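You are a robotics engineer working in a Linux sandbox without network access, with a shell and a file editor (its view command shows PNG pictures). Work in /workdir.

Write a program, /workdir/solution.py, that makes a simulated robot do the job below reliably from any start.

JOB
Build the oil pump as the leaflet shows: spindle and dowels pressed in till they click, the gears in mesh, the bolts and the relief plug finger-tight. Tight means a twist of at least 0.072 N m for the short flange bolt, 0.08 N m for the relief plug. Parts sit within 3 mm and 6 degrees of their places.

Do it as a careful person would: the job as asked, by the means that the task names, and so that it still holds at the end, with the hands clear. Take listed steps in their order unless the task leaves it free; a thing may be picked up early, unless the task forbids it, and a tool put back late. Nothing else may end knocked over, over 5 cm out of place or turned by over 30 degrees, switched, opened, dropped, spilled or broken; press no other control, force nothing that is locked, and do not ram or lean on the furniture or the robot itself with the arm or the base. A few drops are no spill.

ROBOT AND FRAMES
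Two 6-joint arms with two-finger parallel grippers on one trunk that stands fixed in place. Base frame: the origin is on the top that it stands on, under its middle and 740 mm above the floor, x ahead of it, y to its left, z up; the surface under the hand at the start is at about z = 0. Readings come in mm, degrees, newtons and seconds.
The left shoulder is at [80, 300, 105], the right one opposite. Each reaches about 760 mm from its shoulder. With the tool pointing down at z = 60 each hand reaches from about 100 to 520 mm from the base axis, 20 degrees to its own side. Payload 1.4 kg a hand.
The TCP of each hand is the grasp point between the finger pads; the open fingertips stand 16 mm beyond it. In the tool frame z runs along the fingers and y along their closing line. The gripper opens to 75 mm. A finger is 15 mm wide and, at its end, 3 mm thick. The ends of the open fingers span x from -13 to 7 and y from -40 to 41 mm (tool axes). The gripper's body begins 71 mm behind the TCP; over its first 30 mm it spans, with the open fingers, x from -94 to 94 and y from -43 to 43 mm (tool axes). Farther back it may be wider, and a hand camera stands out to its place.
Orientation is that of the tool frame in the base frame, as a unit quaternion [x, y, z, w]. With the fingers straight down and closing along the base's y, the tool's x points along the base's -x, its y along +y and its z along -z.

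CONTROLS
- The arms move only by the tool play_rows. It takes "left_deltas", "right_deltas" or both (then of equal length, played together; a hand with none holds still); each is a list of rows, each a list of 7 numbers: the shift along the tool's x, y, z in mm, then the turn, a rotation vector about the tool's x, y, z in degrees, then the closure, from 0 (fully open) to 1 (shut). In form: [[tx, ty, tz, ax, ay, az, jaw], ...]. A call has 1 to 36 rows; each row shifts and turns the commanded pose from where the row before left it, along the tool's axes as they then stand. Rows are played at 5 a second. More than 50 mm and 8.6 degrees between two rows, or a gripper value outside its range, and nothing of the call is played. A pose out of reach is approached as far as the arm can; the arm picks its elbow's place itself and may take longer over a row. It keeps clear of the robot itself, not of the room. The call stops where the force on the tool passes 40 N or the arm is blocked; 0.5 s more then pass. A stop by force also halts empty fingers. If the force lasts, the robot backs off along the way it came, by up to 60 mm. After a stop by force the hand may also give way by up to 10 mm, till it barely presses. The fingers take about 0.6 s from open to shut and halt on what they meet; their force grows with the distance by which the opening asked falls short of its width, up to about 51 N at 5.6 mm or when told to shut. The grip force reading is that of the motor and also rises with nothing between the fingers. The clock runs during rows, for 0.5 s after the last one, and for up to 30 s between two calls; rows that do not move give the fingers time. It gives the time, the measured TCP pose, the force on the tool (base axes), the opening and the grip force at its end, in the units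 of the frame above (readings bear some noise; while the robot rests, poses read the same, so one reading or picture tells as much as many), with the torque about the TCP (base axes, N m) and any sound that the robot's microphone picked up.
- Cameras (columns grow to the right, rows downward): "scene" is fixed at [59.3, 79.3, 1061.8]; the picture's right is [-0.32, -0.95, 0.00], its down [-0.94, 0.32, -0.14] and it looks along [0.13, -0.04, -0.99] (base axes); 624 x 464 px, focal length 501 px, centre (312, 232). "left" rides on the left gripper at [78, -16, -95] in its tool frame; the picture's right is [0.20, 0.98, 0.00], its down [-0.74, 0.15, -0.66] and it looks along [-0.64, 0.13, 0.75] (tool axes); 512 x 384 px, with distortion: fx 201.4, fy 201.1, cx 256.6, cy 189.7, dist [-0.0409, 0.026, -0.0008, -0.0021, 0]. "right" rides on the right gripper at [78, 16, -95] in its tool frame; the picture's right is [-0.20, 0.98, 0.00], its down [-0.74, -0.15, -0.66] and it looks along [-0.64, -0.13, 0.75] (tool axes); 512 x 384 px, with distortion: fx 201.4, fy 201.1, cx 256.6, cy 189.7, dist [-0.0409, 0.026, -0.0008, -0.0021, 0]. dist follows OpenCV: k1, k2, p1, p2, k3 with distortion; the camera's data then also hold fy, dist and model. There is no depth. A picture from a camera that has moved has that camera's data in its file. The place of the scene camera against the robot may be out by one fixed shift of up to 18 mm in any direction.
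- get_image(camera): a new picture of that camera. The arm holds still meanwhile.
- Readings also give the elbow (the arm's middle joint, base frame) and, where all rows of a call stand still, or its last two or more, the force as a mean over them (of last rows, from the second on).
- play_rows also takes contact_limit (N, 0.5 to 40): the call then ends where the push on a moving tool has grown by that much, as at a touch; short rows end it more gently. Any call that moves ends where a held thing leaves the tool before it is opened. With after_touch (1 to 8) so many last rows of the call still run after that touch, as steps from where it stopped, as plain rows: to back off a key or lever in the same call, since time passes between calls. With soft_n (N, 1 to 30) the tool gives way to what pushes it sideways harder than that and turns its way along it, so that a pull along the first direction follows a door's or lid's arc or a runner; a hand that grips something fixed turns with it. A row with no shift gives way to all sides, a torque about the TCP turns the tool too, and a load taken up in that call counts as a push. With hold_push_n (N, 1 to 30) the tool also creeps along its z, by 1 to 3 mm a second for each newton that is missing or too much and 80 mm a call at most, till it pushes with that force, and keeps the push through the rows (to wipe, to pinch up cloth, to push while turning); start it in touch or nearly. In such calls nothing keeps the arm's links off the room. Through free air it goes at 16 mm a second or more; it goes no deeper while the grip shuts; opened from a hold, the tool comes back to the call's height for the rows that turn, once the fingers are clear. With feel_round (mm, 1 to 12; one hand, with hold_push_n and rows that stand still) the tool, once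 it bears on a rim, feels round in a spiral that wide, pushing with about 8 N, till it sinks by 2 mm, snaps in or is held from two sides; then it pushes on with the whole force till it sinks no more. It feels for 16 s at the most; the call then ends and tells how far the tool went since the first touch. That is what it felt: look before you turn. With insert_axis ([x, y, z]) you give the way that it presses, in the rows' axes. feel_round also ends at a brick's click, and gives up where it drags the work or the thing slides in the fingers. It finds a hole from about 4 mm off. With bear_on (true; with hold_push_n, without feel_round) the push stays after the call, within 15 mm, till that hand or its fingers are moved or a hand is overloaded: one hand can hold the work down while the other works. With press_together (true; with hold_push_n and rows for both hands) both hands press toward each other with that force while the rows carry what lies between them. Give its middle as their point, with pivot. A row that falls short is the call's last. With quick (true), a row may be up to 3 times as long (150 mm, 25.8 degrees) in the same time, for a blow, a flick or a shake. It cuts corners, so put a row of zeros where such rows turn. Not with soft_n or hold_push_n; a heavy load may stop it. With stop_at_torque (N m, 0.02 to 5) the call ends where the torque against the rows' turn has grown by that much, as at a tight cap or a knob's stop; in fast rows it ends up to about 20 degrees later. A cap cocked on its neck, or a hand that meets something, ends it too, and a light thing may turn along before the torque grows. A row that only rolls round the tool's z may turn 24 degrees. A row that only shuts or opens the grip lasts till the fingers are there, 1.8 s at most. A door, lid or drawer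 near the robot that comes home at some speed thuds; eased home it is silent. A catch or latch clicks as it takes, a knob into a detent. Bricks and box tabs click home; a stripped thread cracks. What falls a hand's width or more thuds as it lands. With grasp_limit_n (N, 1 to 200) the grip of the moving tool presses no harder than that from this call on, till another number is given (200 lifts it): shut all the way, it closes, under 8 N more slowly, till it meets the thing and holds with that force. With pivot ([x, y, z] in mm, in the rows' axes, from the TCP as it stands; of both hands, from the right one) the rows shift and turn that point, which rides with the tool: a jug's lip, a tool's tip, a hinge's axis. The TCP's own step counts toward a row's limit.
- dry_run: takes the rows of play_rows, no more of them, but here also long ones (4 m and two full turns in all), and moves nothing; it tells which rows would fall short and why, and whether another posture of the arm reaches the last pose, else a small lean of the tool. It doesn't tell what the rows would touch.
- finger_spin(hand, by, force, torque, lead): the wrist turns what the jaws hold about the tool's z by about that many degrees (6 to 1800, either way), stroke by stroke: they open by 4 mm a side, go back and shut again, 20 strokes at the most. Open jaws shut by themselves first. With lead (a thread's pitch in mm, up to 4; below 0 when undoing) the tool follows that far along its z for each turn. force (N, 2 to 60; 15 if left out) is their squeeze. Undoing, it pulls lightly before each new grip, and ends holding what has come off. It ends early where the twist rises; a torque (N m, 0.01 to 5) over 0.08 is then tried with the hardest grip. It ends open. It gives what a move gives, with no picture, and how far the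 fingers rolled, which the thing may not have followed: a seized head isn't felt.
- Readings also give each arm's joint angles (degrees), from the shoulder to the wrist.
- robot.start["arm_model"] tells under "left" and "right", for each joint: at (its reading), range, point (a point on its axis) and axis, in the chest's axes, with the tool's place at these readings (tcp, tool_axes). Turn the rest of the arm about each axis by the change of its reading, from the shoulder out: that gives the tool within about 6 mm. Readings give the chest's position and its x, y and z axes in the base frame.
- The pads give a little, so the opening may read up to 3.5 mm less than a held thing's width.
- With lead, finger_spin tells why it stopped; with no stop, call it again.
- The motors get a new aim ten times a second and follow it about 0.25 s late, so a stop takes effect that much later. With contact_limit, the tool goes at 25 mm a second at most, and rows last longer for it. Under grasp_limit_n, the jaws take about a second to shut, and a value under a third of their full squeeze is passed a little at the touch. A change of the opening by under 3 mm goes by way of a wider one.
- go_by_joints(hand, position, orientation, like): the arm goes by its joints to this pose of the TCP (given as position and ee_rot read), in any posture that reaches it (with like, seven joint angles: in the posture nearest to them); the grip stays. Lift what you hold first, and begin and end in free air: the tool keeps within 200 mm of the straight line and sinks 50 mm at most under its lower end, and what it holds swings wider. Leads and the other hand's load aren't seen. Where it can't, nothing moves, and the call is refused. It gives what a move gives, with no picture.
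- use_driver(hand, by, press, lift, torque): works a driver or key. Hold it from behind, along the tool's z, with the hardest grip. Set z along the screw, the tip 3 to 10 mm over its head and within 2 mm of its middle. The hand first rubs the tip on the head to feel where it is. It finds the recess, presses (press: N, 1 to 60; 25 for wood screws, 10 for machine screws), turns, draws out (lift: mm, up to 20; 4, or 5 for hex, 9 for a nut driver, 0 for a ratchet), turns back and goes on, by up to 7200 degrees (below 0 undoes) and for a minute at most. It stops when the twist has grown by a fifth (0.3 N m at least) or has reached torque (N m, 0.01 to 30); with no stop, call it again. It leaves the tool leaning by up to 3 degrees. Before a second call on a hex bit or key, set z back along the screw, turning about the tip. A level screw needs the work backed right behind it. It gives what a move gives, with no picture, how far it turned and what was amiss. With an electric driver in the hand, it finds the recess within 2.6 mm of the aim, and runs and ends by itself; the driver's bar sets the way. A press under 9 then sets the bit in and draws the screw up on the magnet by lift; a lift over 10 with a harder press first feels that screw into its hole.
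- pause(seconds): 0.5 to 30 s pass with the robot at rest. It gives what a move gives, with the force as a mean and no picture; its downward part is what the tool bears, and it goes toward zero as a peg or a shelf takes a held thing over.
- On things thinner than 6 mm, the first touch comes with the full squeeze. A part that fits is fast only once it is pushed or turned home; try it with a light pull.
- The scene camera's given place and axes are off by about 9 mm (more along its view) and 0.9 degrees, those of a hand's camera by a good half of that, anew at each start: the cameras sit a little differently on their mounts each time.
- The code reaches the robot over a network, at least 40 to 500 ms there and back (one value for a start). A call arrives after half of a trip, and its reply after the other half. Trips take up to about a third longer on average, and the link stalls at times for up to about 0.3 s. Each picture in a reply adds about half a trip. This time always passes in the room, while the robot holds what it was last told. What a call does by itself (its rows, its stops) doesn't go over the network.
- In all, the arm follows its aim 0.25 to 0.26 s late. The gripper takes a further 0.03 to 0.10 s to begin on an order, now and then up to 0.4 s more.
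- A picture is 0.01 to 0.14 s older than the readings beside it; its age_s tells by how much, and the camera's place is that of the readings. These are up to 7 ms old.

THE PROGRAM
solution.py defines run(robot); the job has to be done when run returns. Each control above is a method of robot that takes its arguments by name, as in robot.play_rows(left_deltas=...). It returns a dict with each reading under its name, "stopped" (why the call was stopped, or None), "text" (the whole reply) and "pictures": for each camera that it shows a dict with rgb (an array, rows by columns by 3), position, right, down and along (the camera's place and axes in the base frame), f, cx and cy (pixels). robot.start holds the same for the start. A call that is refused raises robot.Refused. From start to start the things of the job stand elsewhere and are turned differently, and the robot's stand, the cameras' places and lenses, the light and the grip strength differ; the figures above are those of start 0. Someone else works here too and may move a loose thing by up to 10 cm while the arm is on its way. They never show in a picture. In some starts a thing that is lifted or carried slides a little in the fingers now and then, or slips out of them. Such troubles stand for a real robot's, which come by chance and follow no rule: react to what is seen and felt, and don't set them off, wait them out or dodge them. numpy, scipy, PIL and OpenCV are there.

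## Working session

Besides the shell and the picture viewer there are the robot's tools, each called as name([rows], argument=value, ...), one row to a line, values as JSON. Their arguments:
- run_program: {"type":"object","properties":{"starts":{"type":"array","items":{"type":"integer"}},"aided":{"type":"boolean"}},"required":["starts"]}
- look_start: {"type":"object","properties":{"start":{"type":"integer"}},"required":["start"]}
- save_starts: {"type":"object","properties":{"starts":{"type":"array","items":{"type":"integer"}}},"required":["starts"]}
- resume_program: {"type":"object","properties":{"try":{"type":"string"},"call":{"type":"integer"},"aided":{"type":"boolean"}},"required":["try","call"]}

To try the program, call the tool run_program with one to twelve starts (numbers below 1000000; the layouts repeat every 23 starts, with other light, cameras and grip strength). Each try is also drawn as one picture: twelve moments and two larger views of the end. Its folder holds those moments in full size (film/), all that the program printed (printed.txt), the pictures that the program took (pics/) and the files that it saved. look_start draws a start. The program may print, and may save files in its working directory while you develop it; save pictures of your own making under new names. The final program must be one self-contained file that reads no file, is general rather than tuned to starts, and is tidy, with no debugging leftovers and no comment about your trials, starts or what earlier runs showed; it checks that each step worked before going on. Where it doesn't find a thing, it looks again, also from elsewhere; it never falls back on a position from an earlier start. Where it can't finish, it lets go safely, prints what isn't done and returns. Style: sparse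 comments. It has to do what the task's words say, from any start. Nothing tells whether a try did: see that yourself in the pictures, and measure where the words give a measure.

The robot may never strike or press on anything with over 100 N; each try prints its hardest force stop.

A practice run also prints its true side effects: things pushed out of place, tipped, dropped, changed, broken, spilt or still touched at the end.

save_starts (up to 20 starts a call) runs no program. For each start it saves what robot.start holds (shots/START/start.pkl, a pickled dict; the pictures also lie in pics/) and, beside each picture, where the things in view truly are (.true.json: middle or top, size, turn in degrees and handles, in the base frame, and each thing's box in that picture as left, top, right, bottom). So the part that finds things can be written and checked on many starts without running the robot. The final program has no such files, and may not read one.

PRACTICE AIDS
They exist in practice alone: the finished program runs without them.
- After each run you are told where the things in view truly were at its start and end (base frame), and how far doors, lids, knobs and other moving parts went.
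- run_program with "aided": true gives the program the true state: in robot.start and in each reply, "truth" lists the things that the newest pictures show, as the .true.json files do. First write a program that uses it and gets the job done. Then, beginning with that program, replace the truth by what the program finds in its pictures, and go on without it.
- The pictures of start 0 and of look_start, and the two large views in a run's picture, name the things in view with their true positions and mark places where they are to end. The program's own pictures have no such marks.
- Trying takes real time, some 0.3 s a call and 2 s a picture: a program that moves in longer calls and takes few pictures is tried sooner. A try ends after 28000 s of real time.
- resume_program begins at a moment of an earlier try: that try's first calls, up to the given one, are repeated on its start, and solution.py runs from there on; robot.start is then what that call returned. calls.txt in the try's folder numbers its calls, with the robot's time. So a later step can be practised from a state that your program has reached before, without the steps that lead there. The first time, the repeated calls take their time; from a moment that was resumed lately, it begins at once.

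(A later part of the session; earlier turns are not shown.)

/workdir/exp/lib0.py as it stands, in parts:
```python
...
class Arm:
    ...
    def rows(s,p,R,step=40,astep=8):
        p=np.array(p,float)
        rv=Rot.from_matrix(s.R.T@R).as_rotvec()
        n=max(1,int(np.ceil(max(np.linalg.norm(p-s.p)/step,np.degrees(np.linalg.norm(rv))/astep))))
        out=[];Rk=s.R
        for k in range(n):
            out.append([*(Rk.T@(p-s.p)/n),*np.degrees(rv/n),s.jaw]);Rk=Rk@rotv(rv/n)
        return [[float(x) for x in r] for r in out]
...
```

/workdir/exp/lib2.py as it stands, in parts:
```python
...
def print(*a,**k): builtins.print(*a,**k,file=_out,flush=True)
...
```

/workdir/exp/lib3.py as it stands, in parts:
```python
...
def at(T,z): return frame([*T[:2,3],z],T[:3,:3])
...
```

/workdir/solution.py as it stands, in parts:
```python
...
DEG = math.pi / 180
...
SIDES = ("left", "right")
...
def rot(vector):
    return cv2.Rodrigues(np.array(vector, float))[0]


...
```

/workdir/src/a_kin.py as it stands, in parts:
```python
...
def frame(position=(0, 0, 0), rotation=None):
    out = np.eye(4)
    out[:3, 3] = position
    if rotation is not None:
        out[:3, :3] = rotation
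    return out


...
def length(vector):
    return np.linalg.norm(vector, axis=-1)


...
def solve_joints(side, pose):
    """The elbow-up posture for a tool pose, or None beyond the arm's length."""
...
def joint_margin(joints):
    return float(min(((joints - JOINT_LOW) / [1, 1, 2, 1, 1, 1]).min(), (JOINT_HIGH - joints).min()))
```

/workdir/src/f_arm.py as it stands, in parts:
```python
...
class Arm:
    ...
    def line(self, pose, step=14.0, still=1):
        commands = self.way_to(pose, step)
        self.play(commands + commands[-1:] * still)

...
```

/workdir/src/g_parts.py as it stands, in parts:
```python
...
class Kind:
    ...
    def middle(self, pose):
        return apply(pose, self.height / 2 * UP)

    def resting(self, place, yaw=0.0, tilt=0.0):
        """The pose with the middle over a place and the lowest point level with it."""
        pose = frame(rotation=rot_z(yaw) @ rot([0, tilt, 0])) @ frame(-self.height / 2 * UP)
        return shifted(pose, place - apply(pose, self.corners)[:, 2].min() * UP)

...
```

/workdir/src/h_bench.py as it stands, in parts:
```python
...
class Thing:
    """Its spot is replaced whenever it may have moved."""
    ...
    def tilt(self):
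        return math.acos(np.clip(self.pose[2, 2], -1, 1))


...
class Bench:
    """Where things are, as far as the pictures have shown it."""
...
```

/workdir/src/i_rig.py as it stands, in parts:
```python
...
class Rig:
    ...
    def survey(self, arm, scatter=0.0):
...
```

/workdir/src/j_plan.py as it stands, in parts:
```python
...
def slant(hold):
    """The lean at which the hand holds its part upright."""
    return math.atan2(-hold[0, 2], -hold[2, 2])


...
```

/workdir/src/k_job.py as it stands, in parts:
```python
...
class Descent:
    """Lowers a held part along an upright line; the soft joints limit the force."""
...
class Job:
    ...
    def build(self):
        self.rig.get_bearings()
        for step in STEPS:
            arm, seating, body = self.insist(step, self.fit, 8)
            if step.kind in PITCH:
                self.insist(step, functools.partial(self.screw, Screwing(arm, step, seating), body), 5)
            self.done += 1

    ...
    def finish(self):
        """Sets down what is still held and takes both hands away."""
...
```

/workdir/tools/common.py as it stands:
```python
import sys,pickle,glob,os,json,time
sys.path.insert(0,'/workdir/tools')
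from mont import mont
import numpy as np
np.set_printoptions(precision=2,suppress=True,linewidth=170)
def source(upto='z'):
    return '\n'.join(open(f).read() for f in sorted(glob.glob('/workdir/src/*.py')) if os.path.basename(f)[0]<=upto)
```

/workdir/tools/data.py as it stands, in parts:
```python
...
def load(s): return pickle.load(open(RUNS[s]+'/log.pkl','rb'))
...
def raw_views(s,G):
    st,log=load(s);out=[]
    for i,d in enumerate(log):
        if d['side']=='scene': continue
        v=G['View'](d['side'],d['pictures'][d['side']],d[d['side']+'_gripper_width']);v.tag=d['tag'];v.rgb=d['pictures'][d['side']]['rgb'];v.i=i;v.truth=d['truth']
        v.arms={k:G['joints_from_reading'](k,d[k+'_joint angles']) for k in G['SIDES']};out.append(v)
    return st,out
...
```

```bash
            arm.load = None
        else:
            arm.let_go(HANDLING[step.kind].release)
            self.rig.rise(arm)
            self.confirm(arm, step)
        return arm, seating, body

    def confirm(self, arm, step):
        """Looks whether a part that was let go before it was home has got there."""
        if step.kind in (IDLER, COVER, PLUNGER):
            for bearing in (None, -60 * DEG, 60 * DEG):
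                views = [self.rig.look(arm)] if bearing is None else self.rig.view_of(self.bench.body().middle(), bearing)
                if any(self.bench.shows_fitted(view, step.kind) for view in views):
                    return
            self.bench.fitted.pop()
            raise Trouble("it isn't in its place")

    def screw(self, screwing, body, step, attempt):
        arm = screwing.arm
        if attempt:
            arm.opening, screwing.yaw = screwing.handling.release, screwing.first
            self.rig.hover(arm, screwing.tool(screwing.first))
            body = self.sight_body(self.rig.look(arm))
        screwing.axis = apply(body, (*step.place, 0))
        if attempt:
            arm.settle(raised(screwing.tool(screwing.first), None), 1.5)
            arm.settle(screwing.tool(screwing.first))
        screwing.run_down()
        if not screwing.tighten():
            raise Trouble("it isn't tight yet")
        self.rig.rise(arm)

    def finish(self):
        """Sets down what is still held and takes both hands away."""
        for arm in self.rig.arms:
            with contextlib.suppress(Trouble):
                self.draw_back()
                if arm.load:
                    self.set_down(arm, STEPS[self.done])
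            with contextlib.suppress(Trouble):
                self.rig.park(arm)


def run(robot):
    job = Job(robot)
    try:
        job.build()
    except Trouble as trouble:
        print(f"Stopped: {trouble}")
    job.finish()
    left = [step.kind.name for step in STEPS[job.done:]]
    print("Not fitted: " + ", ".join(left) if left else "The pump is built.")
E
python - <<'E'
import re
def sub(p,*pairs):
    s=open(p).read()
    for a,b in pairs:
        assert a in s,(p,a);s=s.replace(a,b)
    open(p,'w').write(s)
sub('src/a_kin.py',("import functools","import collections\nimport contextlib\nimport copy\nimport functools"),("GRIP = np.array([-2.0, 0.0, 12.0])","TIP = np.array([-2.0, 0.0, 16.0])"))
sub('src/b_room.py',("gaps = [outer[..., 2] - self.floor,","gaps = [outer[..., 2] - np.where(radii[moving] < 4, self.floor, max(self.floor, 0)),"))
sub('src/c_view.py',("        self.joints = None\n","        self.joints, self.arms, self.load = None, {}, None\n"))
sub('src/d_shapes.py',("""    move, _, found = fit_edges(looks, spread, (2, 1.5, 1.5), max(fits, key=lambda fit: fit[2])[0])
    return inverse(pose @ twist(move)), found""","""    move, _, _ = fit_edges(looks, spread, (2, 1.5, 1.5), max(fits, key=lambda fit: fit[2])[0])
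    return inverse(pose @ twist(move))"""),("""    looks = [(view, pose, finger_edges(side, view.opening)) for view in views]
    fits = []
""","""    looks, fits = [(view, pose, finger_edges(side, view.opening)) for view in views], []
    for view in views:
        view.free = np.ones_like(view.free)
"""))
sub('src/e_calib.py',("GRIP","TIP"),("""    def tool(self, joints):
        return self.base() @ forward(self.side, self.true_joints(joints))""","""    def tool(self, posture):
        return self.base() @ forward(self.side, posture)"""))
sub('src/g_parts.py',("""        self.radius = length""","""        self.box = box_corners(self.corners.min(0), self.corners.max(0))
        self.radius = length"""),("""                cv2.fillPoly(labels, [over if eye_height > high else under], face, shift=3)
""","""                cv2.fillPoly(labels, [over if eye_height > high else under], face, shift=3)

    def silhouette(self, view, pose):
        \"\"\"Those rims of the slices that bound the part's picture; the pose leads into the camera's frame.\"\"\"
        points, normals = [], []
        for rim in (half for hull in self.hulls for half in np.split(hull, 2)):
            for a, b in zip(rim, np.roll(rim, -1, 0)):
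                count = math.ceil(length(b - a) / 1.3)
                points += [a + (b - a) * (k + 0.5) / count for k in range(count)]
                normals += [unit(np.cross(b - a, UP))] * count
        rims, drawn = Edges(points, normals, ANY), np.zeros(np.multiply(view.size[::-1], 4), np.uint8)
        self.draw(drawn, 4 * view.pixels(apply(pose, self.corners)), inverse(pose)[2, 3])
        pixels, outwards = rims.in_picture(view, pose)
        return rims[sample(drawn, 4 * (pixels + np.array([0.45, 1.2, 2.2])[:, None, None] * outwards)).max(0) == 0]
"""))
sub('src/h_bench.py',
("        self.leaflet, self.walls, self.mat = None, [], None","        self.leaflet, self.walls, self.mat, self.last_seen = None, [], None, {}"),
("""    def contents(self""","""    def seat_of(self, kind):
        return next((seat for other, seat in self.fitted if other is kind), None)

    def lose(self, kind, place):
        self.last_seen[kind] = place

    def forget(self, thing):
        self.things.remove(thing)
        self.lose(thing.kind, thing.middle())

    def put(self, kind, pose):
        tilt = min(np.multiply(kind.tilts, DEG), key=lambda each: abs(math.cos(each) - pose[2, 2]))
        yaw = math.atan2(pose[1, 2], pose[0, 2]) if tilt else heading(pose)
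        self.things.append(Thing(kind, kind.resting(kind.middle(pose) * [1, 1, 0], yaw, tilt)))

    def contents(self"""),
("""    def edges(self, kind):
        lids = [seat for other, seat in self.fitted if other is COVER and kind is BODY]
        return COVER.edges.moved(lids[0]) + TOWER_BORE if lids else kind.edges
""","""    def space_at(self, points, without=None):
        gaps = [slab_distance(points, self.slabs(without)), [self.on_mat(point) for point in points]]
        return np.min(gaps + ([] if self.leaflet is None else [leaflet_distance(points, self.leaflet)]), 0)

    def edges(self, kind):
        if kind is not BODY:
            return kind.edges
        lid = self.seat_of(COVER)
        edges = BODY.edges if lid is None else COVER.edges.moved(lid) + TOWER_BORE
        for part, seat in self.fitted:
            if part in (BOLT, PLUG) or lid is None and part is not SPINDLE:
                edges = edges[length((edges.points - seat[:3, 3])[:, :2]) > part.box[:, 0].max() + 1]
        return edges
"""),
("""        view.free[:] = 1
        hide_gripper(view, model.mount)
""","""        view.free = np.ones_like(view.free)
        hide_gripper(view, model.mount)
        for hull in view.load.kind.hulls if view.load else ():
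            paint(view.free, view.pixels(apply(inverse(model.mount) @ view.load.hold, hull)), 0, 4)
"""),
("""    def calibrate(self""","""    def locate(self, view, thing):
        \"\"\"Corrects a thing's place from a close picture. Gives its pose as that picture has it, or None.\"\"\"
        if thing.kind in SMALL:
            return self.locate_small(view, thing)
        trial = Thing(thing.kind, thing.pose)
        sighting = self.sight(view, trial, 3, 8)
        if sighting is None:
            trial.spot.pose, score = search(view, self.edges(thing.kind), thing.pose[:2, 3] - 125, thing.pose[:2, 3] + 125)
            sighting = self.sight(view, trial, 3, 8) if score > 0.5 else None
        if sighting is None:
            return None
        self.sightings.append(sighting)
        self.calibrate((30, 6, 4, 4))
        if sighting not in self.sightings:
            return None
        thing.spot, top = trial.spot, self.edges(thing.kind).points.mean(0)
        seen = self.models[view.camera].camera(view.joints)[0] @ sighting.pose
        return shifted(thing.pose, apply(seen, top) - apply(thing.pose, top))

    def locate_small(self, view, thing):
        kind, tilt, pose = thing.kind, thing.tilt(), thing.pose
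        self.prepare(view, thing)
        yaw = math.atan2(-pose[0, 1], pose[1, 1])
        turns = np.arange(-2, 3) * kind.period / 5 if kind.period and not 0.1 < tilt < 3 else [0]
        starts = [(*(thing.middle()[:2] + shift), 12 * (yaw + turn)) for turn in turns for shift in itertools.product((0, -2.5, 2.5), repeat=2)]
        posed = functools.partial(resting_pose, kind, tilt)
        numbers, score, most = fit_part(kind, [Patch(view, thing.middle(), kind.radius + 22)], posed, starts, [1.5, 1.5, 1.5])
        if score < 0.25 * most + 3:
            return None
        thing.spot = Spot(posed(numbers))
        return thing.pose

    def measure_load(self, view):
        \"\"\"The load as it truly sits in the fingers.\"\"\"
        (kind, hold), model, view = view.load, self.models[view.camera], copy.copy(view)
        view.free = np.ones_like(view.free)
        hide_gripper(view, model.mount, 2)
        tip, fits = inverse(model.mount) @ frame(TIP), []
        spread = np.array([1.0, 0.3, 1.0, 0.5 * DEG, 2.5 * DEG, (3 if kind.period == TOOTH else 0.5) * DEG])
        for x, z, lean in itertools.product((0, -2.5, 2.5), (0, 4), (0, -7, 7)):
            part = twist([x, 0, z, 0, lean * DEG, 0]) @ frame(-TIP) @ hold
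            edges = Edges(kind.edges.points, kind.edges.normals, ANY) if kind is COVER else kind.silhouette(view, tip @ part)
            move, _, found = fit_edges([(view, tip, edges.moved(part))], spread, (3, 2, 1.5, 1.5))
            fits.append((found - 0.04 * np.count_nonzero([x, z, lean]), frame(TIP) @ twist(move) @ part))
        found, seen = max(fits, key=lambda fit: fit[0])
        return Load(kind, seen if found > 0.4 else hold)

    def read_idler(self, view):
        \"\"\"Notes how the fitted idler's teeth stand. Tells whether they were seen.\"\"\"
        seat, angles = self.seat_of(IDLER), np.arange(0, 360, 4) * DEG
        points = seat[:3, 3] + np.array([rot_z(angle) @ (radius, 0, IDLER.height) for radius in (14, 15, 16, 17) for angle in angles])
        pixels = view.project(apply(self.body().pose, points))
        seen = view.sees(pixels)
        if seen.mean() < 0.4:
            return False
        light = -sample(view.cues, pixels[None])[0, seen, 0]
        wave = np.mean((light - light.mean()) * np.exp(9j * np.tile(angles, 4)[seen])) / (light.std() + 0.02)
        if abs(wave) > 0.25:
            seat[:3, :3] = rot_z(np.angle(wave) / 9)
        return abs(wave) > 0.25

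    def shows_fitted(self, view, kind):
        if self.locate(view, self.body()) is None:
            return False
        if kind is PLUNGER:
            stuck = self.body().pose @ frame((*TOWER_AXIS, 42))
            return Patch(view, PLUNGER.middle(stuck), 30).compare(PLUNGER, stuck)[0] <= 0
        return kind is COVER or self.read_idler(view)

    def calibrate(self"""),
("""    def sight_small(self""","""    def find_again(self, kind, views):
        if kind in SMALL:
            self.find_small(views)
        elif (pose := self.find_large(kind, views)) is not None:
            self.things.append(Thing(kind, best_match(views, self.edges(kind), [pose, pose @ HALF_TURN], 1.8)))

    def sight_small(self"""),
("if found < (0.65 if","if found < (0.55 if"))
sub('src/k_job.py',("if not self.bench.locate(rig.look(grasp.arm), planner.thing):","if self.bench.locate(rig.look(grasp.arm), planner.thing) is None:"))
E
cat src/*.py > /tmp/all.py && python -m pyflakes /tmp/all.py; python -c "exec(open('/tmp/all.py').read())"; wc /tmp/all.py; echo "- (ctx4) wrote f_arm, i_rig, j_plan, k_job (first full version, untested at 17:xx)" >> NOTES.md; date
```

```text
  2014  12003 100498 /tmp/all.py
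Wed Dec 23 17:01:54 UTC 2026
python3.13: No module named pyflakes
```

```bash
cd /workdir/tools && cat > t5.py <<'E'
from data import *
exec(source())
mode=sys.argv[2] if len(sys.argv)>2 else ''
class Fake:
    class Refused(Exception): pass
    def __init__(s,st):
        s.start=st;s.r={k:v for k,v in st.items() if k!='pictures'};s.t=0
        s.P={k:frame(st[k+'_position'],Rotation.from_quat(st[k+'_ee_rot']).as_matrix()) for k in SIDES};s.w=0;s.gap=(99,)
    def play_rows(s,**kw):
        k='left' if 'left_deltas' in kw else 'right';rows=kw[k+'_deltas'];assert len(rows)<=36
        for r in rows:
            assert length(np.array(r[:3]))<=50 and length(np.array(r[3:6]))<=(25.8 if kw.get('quick') else 8.6) and 0<=r[6]<=1
            s.P[k]=s.P[k]@frame(r[:3],rot(np.array(r[3:6])*DEG));q=solve_joints(k,s.P[k])
            if q is None or joint_margin(q)<-1.9*DEG: print('  OUT OF REACH',q/DEG if q is not None else None)
        s.t+=0.2*len(rows)+0.8;w=75*(1-rows[-1][6])
        s.r.update({k+'_position':s.P[k][:3,3],k+'_ee_rot':Rotation.from_matrix(s.P[k][:3,:3]).as_quat(),k+'_gripper_width':max(w,s.w),k+'_gripper_force':20*(w<s.w),k+'_wrist_torque':[0,0,.16],'text':'','stopped':None})
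        if 'stop_at_torque' in kw: s.r['stopped']='torque grew'
        return dict(s.r)
W={DOWEL:8.4,SPINDLE:10.4,IDLER:36.8,DRIVE:11.2,BOLT:12,PLUNGER:14.4,PLUG:18,COVER:57.6}
Bench.locate=lambda s,v,t:t.pose;Bench.measure_load=lambda s,v:v.load;Bench.read_idler=lambda s,v:True;Bench.shows_fitted=lambda s,v,k:True
Descent.slide_in=lambda s,d,sp:s.arm.line(s.at(d));Descent.press_in=lambda s,e:s.arm.line(s.at(e-11));Descent.touch_down=lambda s:s.arm.line(s.at(0))
def wrapm(c,n,f):
    o=getattr(c,n)
    def g(*a,**k): r=o(*a,**k);f(r,*a);return r
    setattr(c,n,g)
wrapm(Job,'pick_up',lambda r,j,st:out.append('%s%s%d'%(st.kind.name[:3],r.side[0].upper(),round(slant(r.load.hold)/DEG))))
wrapm(Job,'set_down',lambda r,j,a,st:out.append('>(%d,%d)'%tuple(j.bench.things[-1].middle()[:2])))
wrapm(Job,'fit',lambda r,j,st,at:out.append('=%d%s;'%(r[1].cost,'/%d'%round(r[1].swing/DEG) if r[1].swing else '')))
wrapm(Job,'choose_grasp',lambda r,j,st,th:(setattr(F,'w',W[st.kind]),r[0].cost>12 and out.append('c%d'%r[0].cost)))
for s in eval(sys.argv[1]):
    st,vs=raw_views(s,globals());F=Fake(st);J=Job(F);R=J.rig;B=pickle.load(open(f'/tmp/B2_{s}.pkl','rb'));B.last_seen={};out=[];t0=time.time()
    for th in B.things+B.fixtures: th.kind=[k for k in LARGE+SMALL+(POLE,PLATE) if k.name==th.kind.name][0]
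    if s==32: B.things.append(Thing(SPINDLE,frame([120,375,0])))
    rng=np.random.default_rng(s)
    if mode=='lying':
        for th in B.things:
            if th.kind in SMALL and rng.random()<0.5: th.spot.pose=th.kind.resting(th.middle()*[1,1,0],rng.uniform(0,6.3),rng.choice(th.kind.tilts[1:])*DEG);out.append('[%s%d]'%(th.kind.name[:3],round(th.tilt()/DEG)))
    J.bench=R.bench=B
    for a in R.arms: a.model=B.models[a.side];R.last_view[a.side]=[v for v in vs if v.camera==a.side][0]
    def look(a): v=copy.copy(R.last_view[a.side]);v.load=a.load;return v
    R.look=look
    def gb():
        for a in R.arms: out.append('s%d'%len(R.survey(a)))
    R.get_bearings=gb;R.pictures_for=lambda k:[]
    try: J.build()
    except Trouble as e: out.append('FAILED %s'%e)
    J.finish();print(s,'L%d'%(s%23),' '.join(out),'sim %.0f cpu %.0f'%(F.t,time.time()-t0),flush=True)
E
timeout 560 ./par t5.py "range(23,46)" | cut -c1-420
```

```text
(no output)
```

```bash
cd /workdir; pkill -f t5.py; cat /tmp/o0 /tmp/o1 2>/dev/null | tail -40; ls; wc -l src/*
```

```text
23 L0 s8 s8 dowL0 =8; dowL0 =8; spiL0 =9; idlL0 =-1; driL0 =-1; covR0 =2; c30 c30 bolR0 =30/180; c34 c34 bolL0 =33/180; c36 c33 bolR0 =33/180; c93 c93 bolR0 =92/60; pluL0 =6; c32 c32 relL0 =32/180; sim 860 cpu 21
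25 L2 s8 s8 dowL0 =8; c25 c23 dowL-10 =10; spiL0 =9; idlL0 =0; driL0 =-1; covL0 =0; c33 c32 bolL0 =32/180; c32 c31 bolL0 =31/180; c30 c29 bolL0 =29/180; c52 c48 bolL0 =34/180; pluL0 =6; c35 c31 relL0 =30/180; sim 759 cpu 20
27 L4 s8 s8 dowL0 =11; c38 c37 dowL-20 =17; spiR0 =9; idlR0 =-1; c27 c22 driL-20 =1; covR0 =0; c34 c33 bolR0 =33/180; c30 c30 bolR0 =29/180; c32 c31 bolR0 =31/180; c31 c29 bolR0 =29/180; pluR0 =6; c26 c23 relR0 =23/180; sim 798 cpu 19
29 L6 s8 s8 dowL0 =8; c12 c12 dowL0 =12; spiL0 =9; idlL0 =-1; driL0 =1; covR0 =0; c32 c32 bolR0 =32/180; c31 c29 bolR0 =29/180; c31 c30 bolR0 =30/180; c34 c32 bolR0 =32/180; pluR0 =6; c30 c30 relR0 =25/180; sim 775 cpu 20
31 L8 s8 s8 dowR0 =8; c12 dowL0 =11; spiR0 =9; c16 c14 idlL0 =14; driL0 =6; covR0 =0; c29 c29 bolR0 =29/180; c35 c33 bolR0 =33/180; c30 c29 bolR0 =29/180; c34 c33 bolR0 =33/180; pluR0 =6; c33 c31 relR0 =31/180; sim 824 cpu 17
33 L10 s8 s8 dowL0 =8; dowL0 =8; spiL0 =9; idlL0 =-1; driL0 =-1; c103 c100 covR0 >(149,79) covL0 =0; c35 c35 bolL0 =35/180; c31 c30 bolR0 =30/180; c85 c84 bolR0 =84/60; c38 c34 bolR0 =34/180; pluL0 =6; c58 c57 relL0 =25/180; sim 893 cpu 20
35 L12 s8 s8 dowR0 =8; c19 c16 dowR0 =13; spiR0 =9; idlR0 =-1; c21 c19 driL-20 =0; covR0 =0; c30 c29 bolR0 =29/180; c31 c31 bolR0 =31/180; c32 c32 bolR0 =32/180; c46 c44 bolR-1 =30/180; c24 c23 pluR-1 =8; c29 c27 relR0 =27/180; sim 782 cpu 19
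37 L14 s8 s8 dowL0 =8; dowL0 =8; spiL0 =9; idlL0 =-1; driL0 =0; c151 c147 covR12 >(129,-100) covR0 =0; c30 c29 bolL0 =29/180; c38 c35 bolL0 =33/180; c102 c100 bolR0 >(109,-80) c33 c29 bolL0 =29/180; c102 c100 bolR0 >(109,-80) c35 c31 bolL0 =31/180; pluL0 =6; c29 c29 relL0 =29/180; sim 908 cpu 31
39 L16 s8 s8 dowL0 =8; c13 c13 dowL0 =13; c18 c14 spiL0 =9; idlL0 =-1; driL0 =0; c122 c118 covR0 >(209,-160) covL0 =0; c29 c29 bolL0 =29/180; c31 c31 bolL0 =31/180; c33 c32 bolL0 =32/180; c30 c29 bolL0 =29/180; pluL0 =9; c28 c27 relL0 =26/180; sim 798 cpu 18
41 L18 s8 s8 dowR0 =8; dowL0 =8; spiL0 =9; idlL0 =0; driL0 =-1; covL0 =0; c30 c29 bolR0 =29/180; c32 c32 bolR0 =32/180; c35 c33 bolR0 =33/180; c36 c33 bolL0 =33/180; c16 c14 pluL0 =6; c30 c28 relR0 =28/180; sim 835 cpu 18
43 L20 s8 s8 dowL0 =9; c35 c34 dowL0 =34; spiR0 =9; c13 idlL0 =11; c15 c15 driL0 =15; covR0 =0; c36 c35 bolR0 =35/180; c49 c48 bolR0 =48/180; c84 c82 bolR0 =82/60; c46 c42 bolR0 =30/180; pluR0 =6; c30 c30 relR0 =30/180; sim 856 cpu 19
45 L22 s8 s8 dowR0 =8; c19 c17 dowL0 =17; c12 spiR0 =9; c23 c21 idlL-10 =11; c24 c24 driL0 =23; covR0 =0; c29 c29 bolR0 =29/180; c34 c34 bolR0 =34/180; c30 c29 bolR0 =29/180; c35 c32 bolR0 =32/180; c13 pluL0 =11; c32 c31 relR0 =31/180; sim 848 cpu 18
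24 L1 s8 s8 dowR0 =8; dowR0 =8; c13 spiL0 =11; idlL0 =1; driR0 =-1; covR0 =0; c30 c29 bolR0 =29/180; c32 c31 bolR0 =31/180; c29 c29 bolR0 =29/180; c35 c34 bolR0 =34/180; pluR0 =6; c31 c31 relR0 =31/180; sim 792 cpu 22
26 L3 s8 s8 dowL0 =8; dowL0 =8; spiL0 =9; idlL0 =-1; driL0 =-1; c16 c12 covL10 =0; c34 c33 bolL0 =33/180; c29 c29 bolL0 =29/180; c35 c33 bolL0 =33/180; c33 c29 bolL0 =29/180; pluL0 =6; c41 c38 relL0 =23/180; sim 765 cpu 20
28 L5 s8 s8 dowR0 =8; dowL0 =8; c350 c349 spiL-120 >(169,120) c148 c145 spiR-46 >(110,-80) c13 spiL0 =10; idlL0 =0; driL0 =-1; c100 c100 covL0 >(389,-19) covR0 =0; c29 c29 bolR0 =29/180; c31 c31 bolL0 =31/180; c31 c30 bolR0 =30/180; c39 c37 bolR0 =37/180; pluL0 =6; c30 c29 relL0 =29/180; sim 934 cpu 37
30 L7 s8 s8 dowR0 =8; c18 c17 dowL0 =17; spiR0 =9; idlR0 =-1; driR0 =0; c100 c100 covR0 >(149,-20) covR0 =0; c30 c30 bolR0 =30/180; c35 c34 bolR0 =34/180; c33 c32 bolR0 =32/180; c35 c32 bolR0 =32/180; pluR0 =8; c43 c43 relR0 =43/180; sim 823 cpu 18
32 L9 s8 s8 dowL0 =8; dowL0 =8; c13 spiL0 =9; idlL0 =-1; driL0 =-1; covR0 =3; c29 c29 bolL0 =29/180; c34 c33 bolL0 =33/180; c35 c35 bolL0 =29/180; c78 c76 bolL0 =32/180; pluL0 =6; c31 c30 relL0 =29/180; sim 798 cpu 18
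34 L11 s8 s8 dowL0 =8; dowL0 =8; spiL0 =9; idlL0 =-1; driL0 =0; c49 c45 covR20 =17; c33 c32 bolL0 =32/180; c29 c29 bolL0 =29/180; c34 c34 bolL0 =34/180; c103 c101 bolR0 >(109,-80) c32 c29 bolL0 =29/180; pluL0 =6; c25 c23 relL0 =23/180; sim 825 cpu 22
36 L13 s8 s8 dowL0 =8; c13 c13 dowL0 =13; spiL0 =9; idlL0 =-1; driL0 =0; covL0 =0; c30 c30 bolL0 =30/180; c31 c30 bolR0 =30/180; c33 c32 bolL0 =32/180; c73 c71 bolL0 =71/60; pluL0 =8; c66 c63 relR0 =63/60; sim 875 cpu 17
dowel: no hand can take it where it is
dowel: the dowel isn't to be seen
dowel: the dowel isn't to be seen
dowel: the dowel isn't to be seen
dowel: the dowel isn't to be seen
dowel: the dowel isn't to be seen
dowel: the dowel isn't to be seen
dowel: the dowel isn't to be seen
38 L15 s8 s8 c26 c22 dowL0 =8; FAILED gave up on the dowel sim 89 cpu 3
dowel: there is no free way for the left arm
dowel: there is no free way for the left arm
dowel: there is no free way for the left arm
dowel: there is no free way for the left arm
dowel: there is no free way for the left arm
dowel: there is no free way for the left arm
dowel: there is no free way for the left arm
dowel: there is no free way for the left arm
40 L17 s8 s8 dowL0 =8; c13 c13 c13 c13 c13 c13 c13 c13 FAILED gave up on the dowel sim 95 cpu 39
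G.pkl
V.npy
exp
layouts.pkl
obs.pkl
obs_gamma.pkl
pics
prep0.pkl
prep1.pkl
runs
shots
solution.py
src
src_old
start0
tools
v
   140 src/a_kin.py
    94 src/b_room.py
   245 src/c_view.py
    79 src/d_shapes.py
   123 src/e_calib.py
   120 src/f_arm.py
   200 src/g_parts.py
   356 src/h_bench.py
   153 src/i_rig.py
   199 src/j_plan.py
   305 src/k_job.py
  2014 total
```

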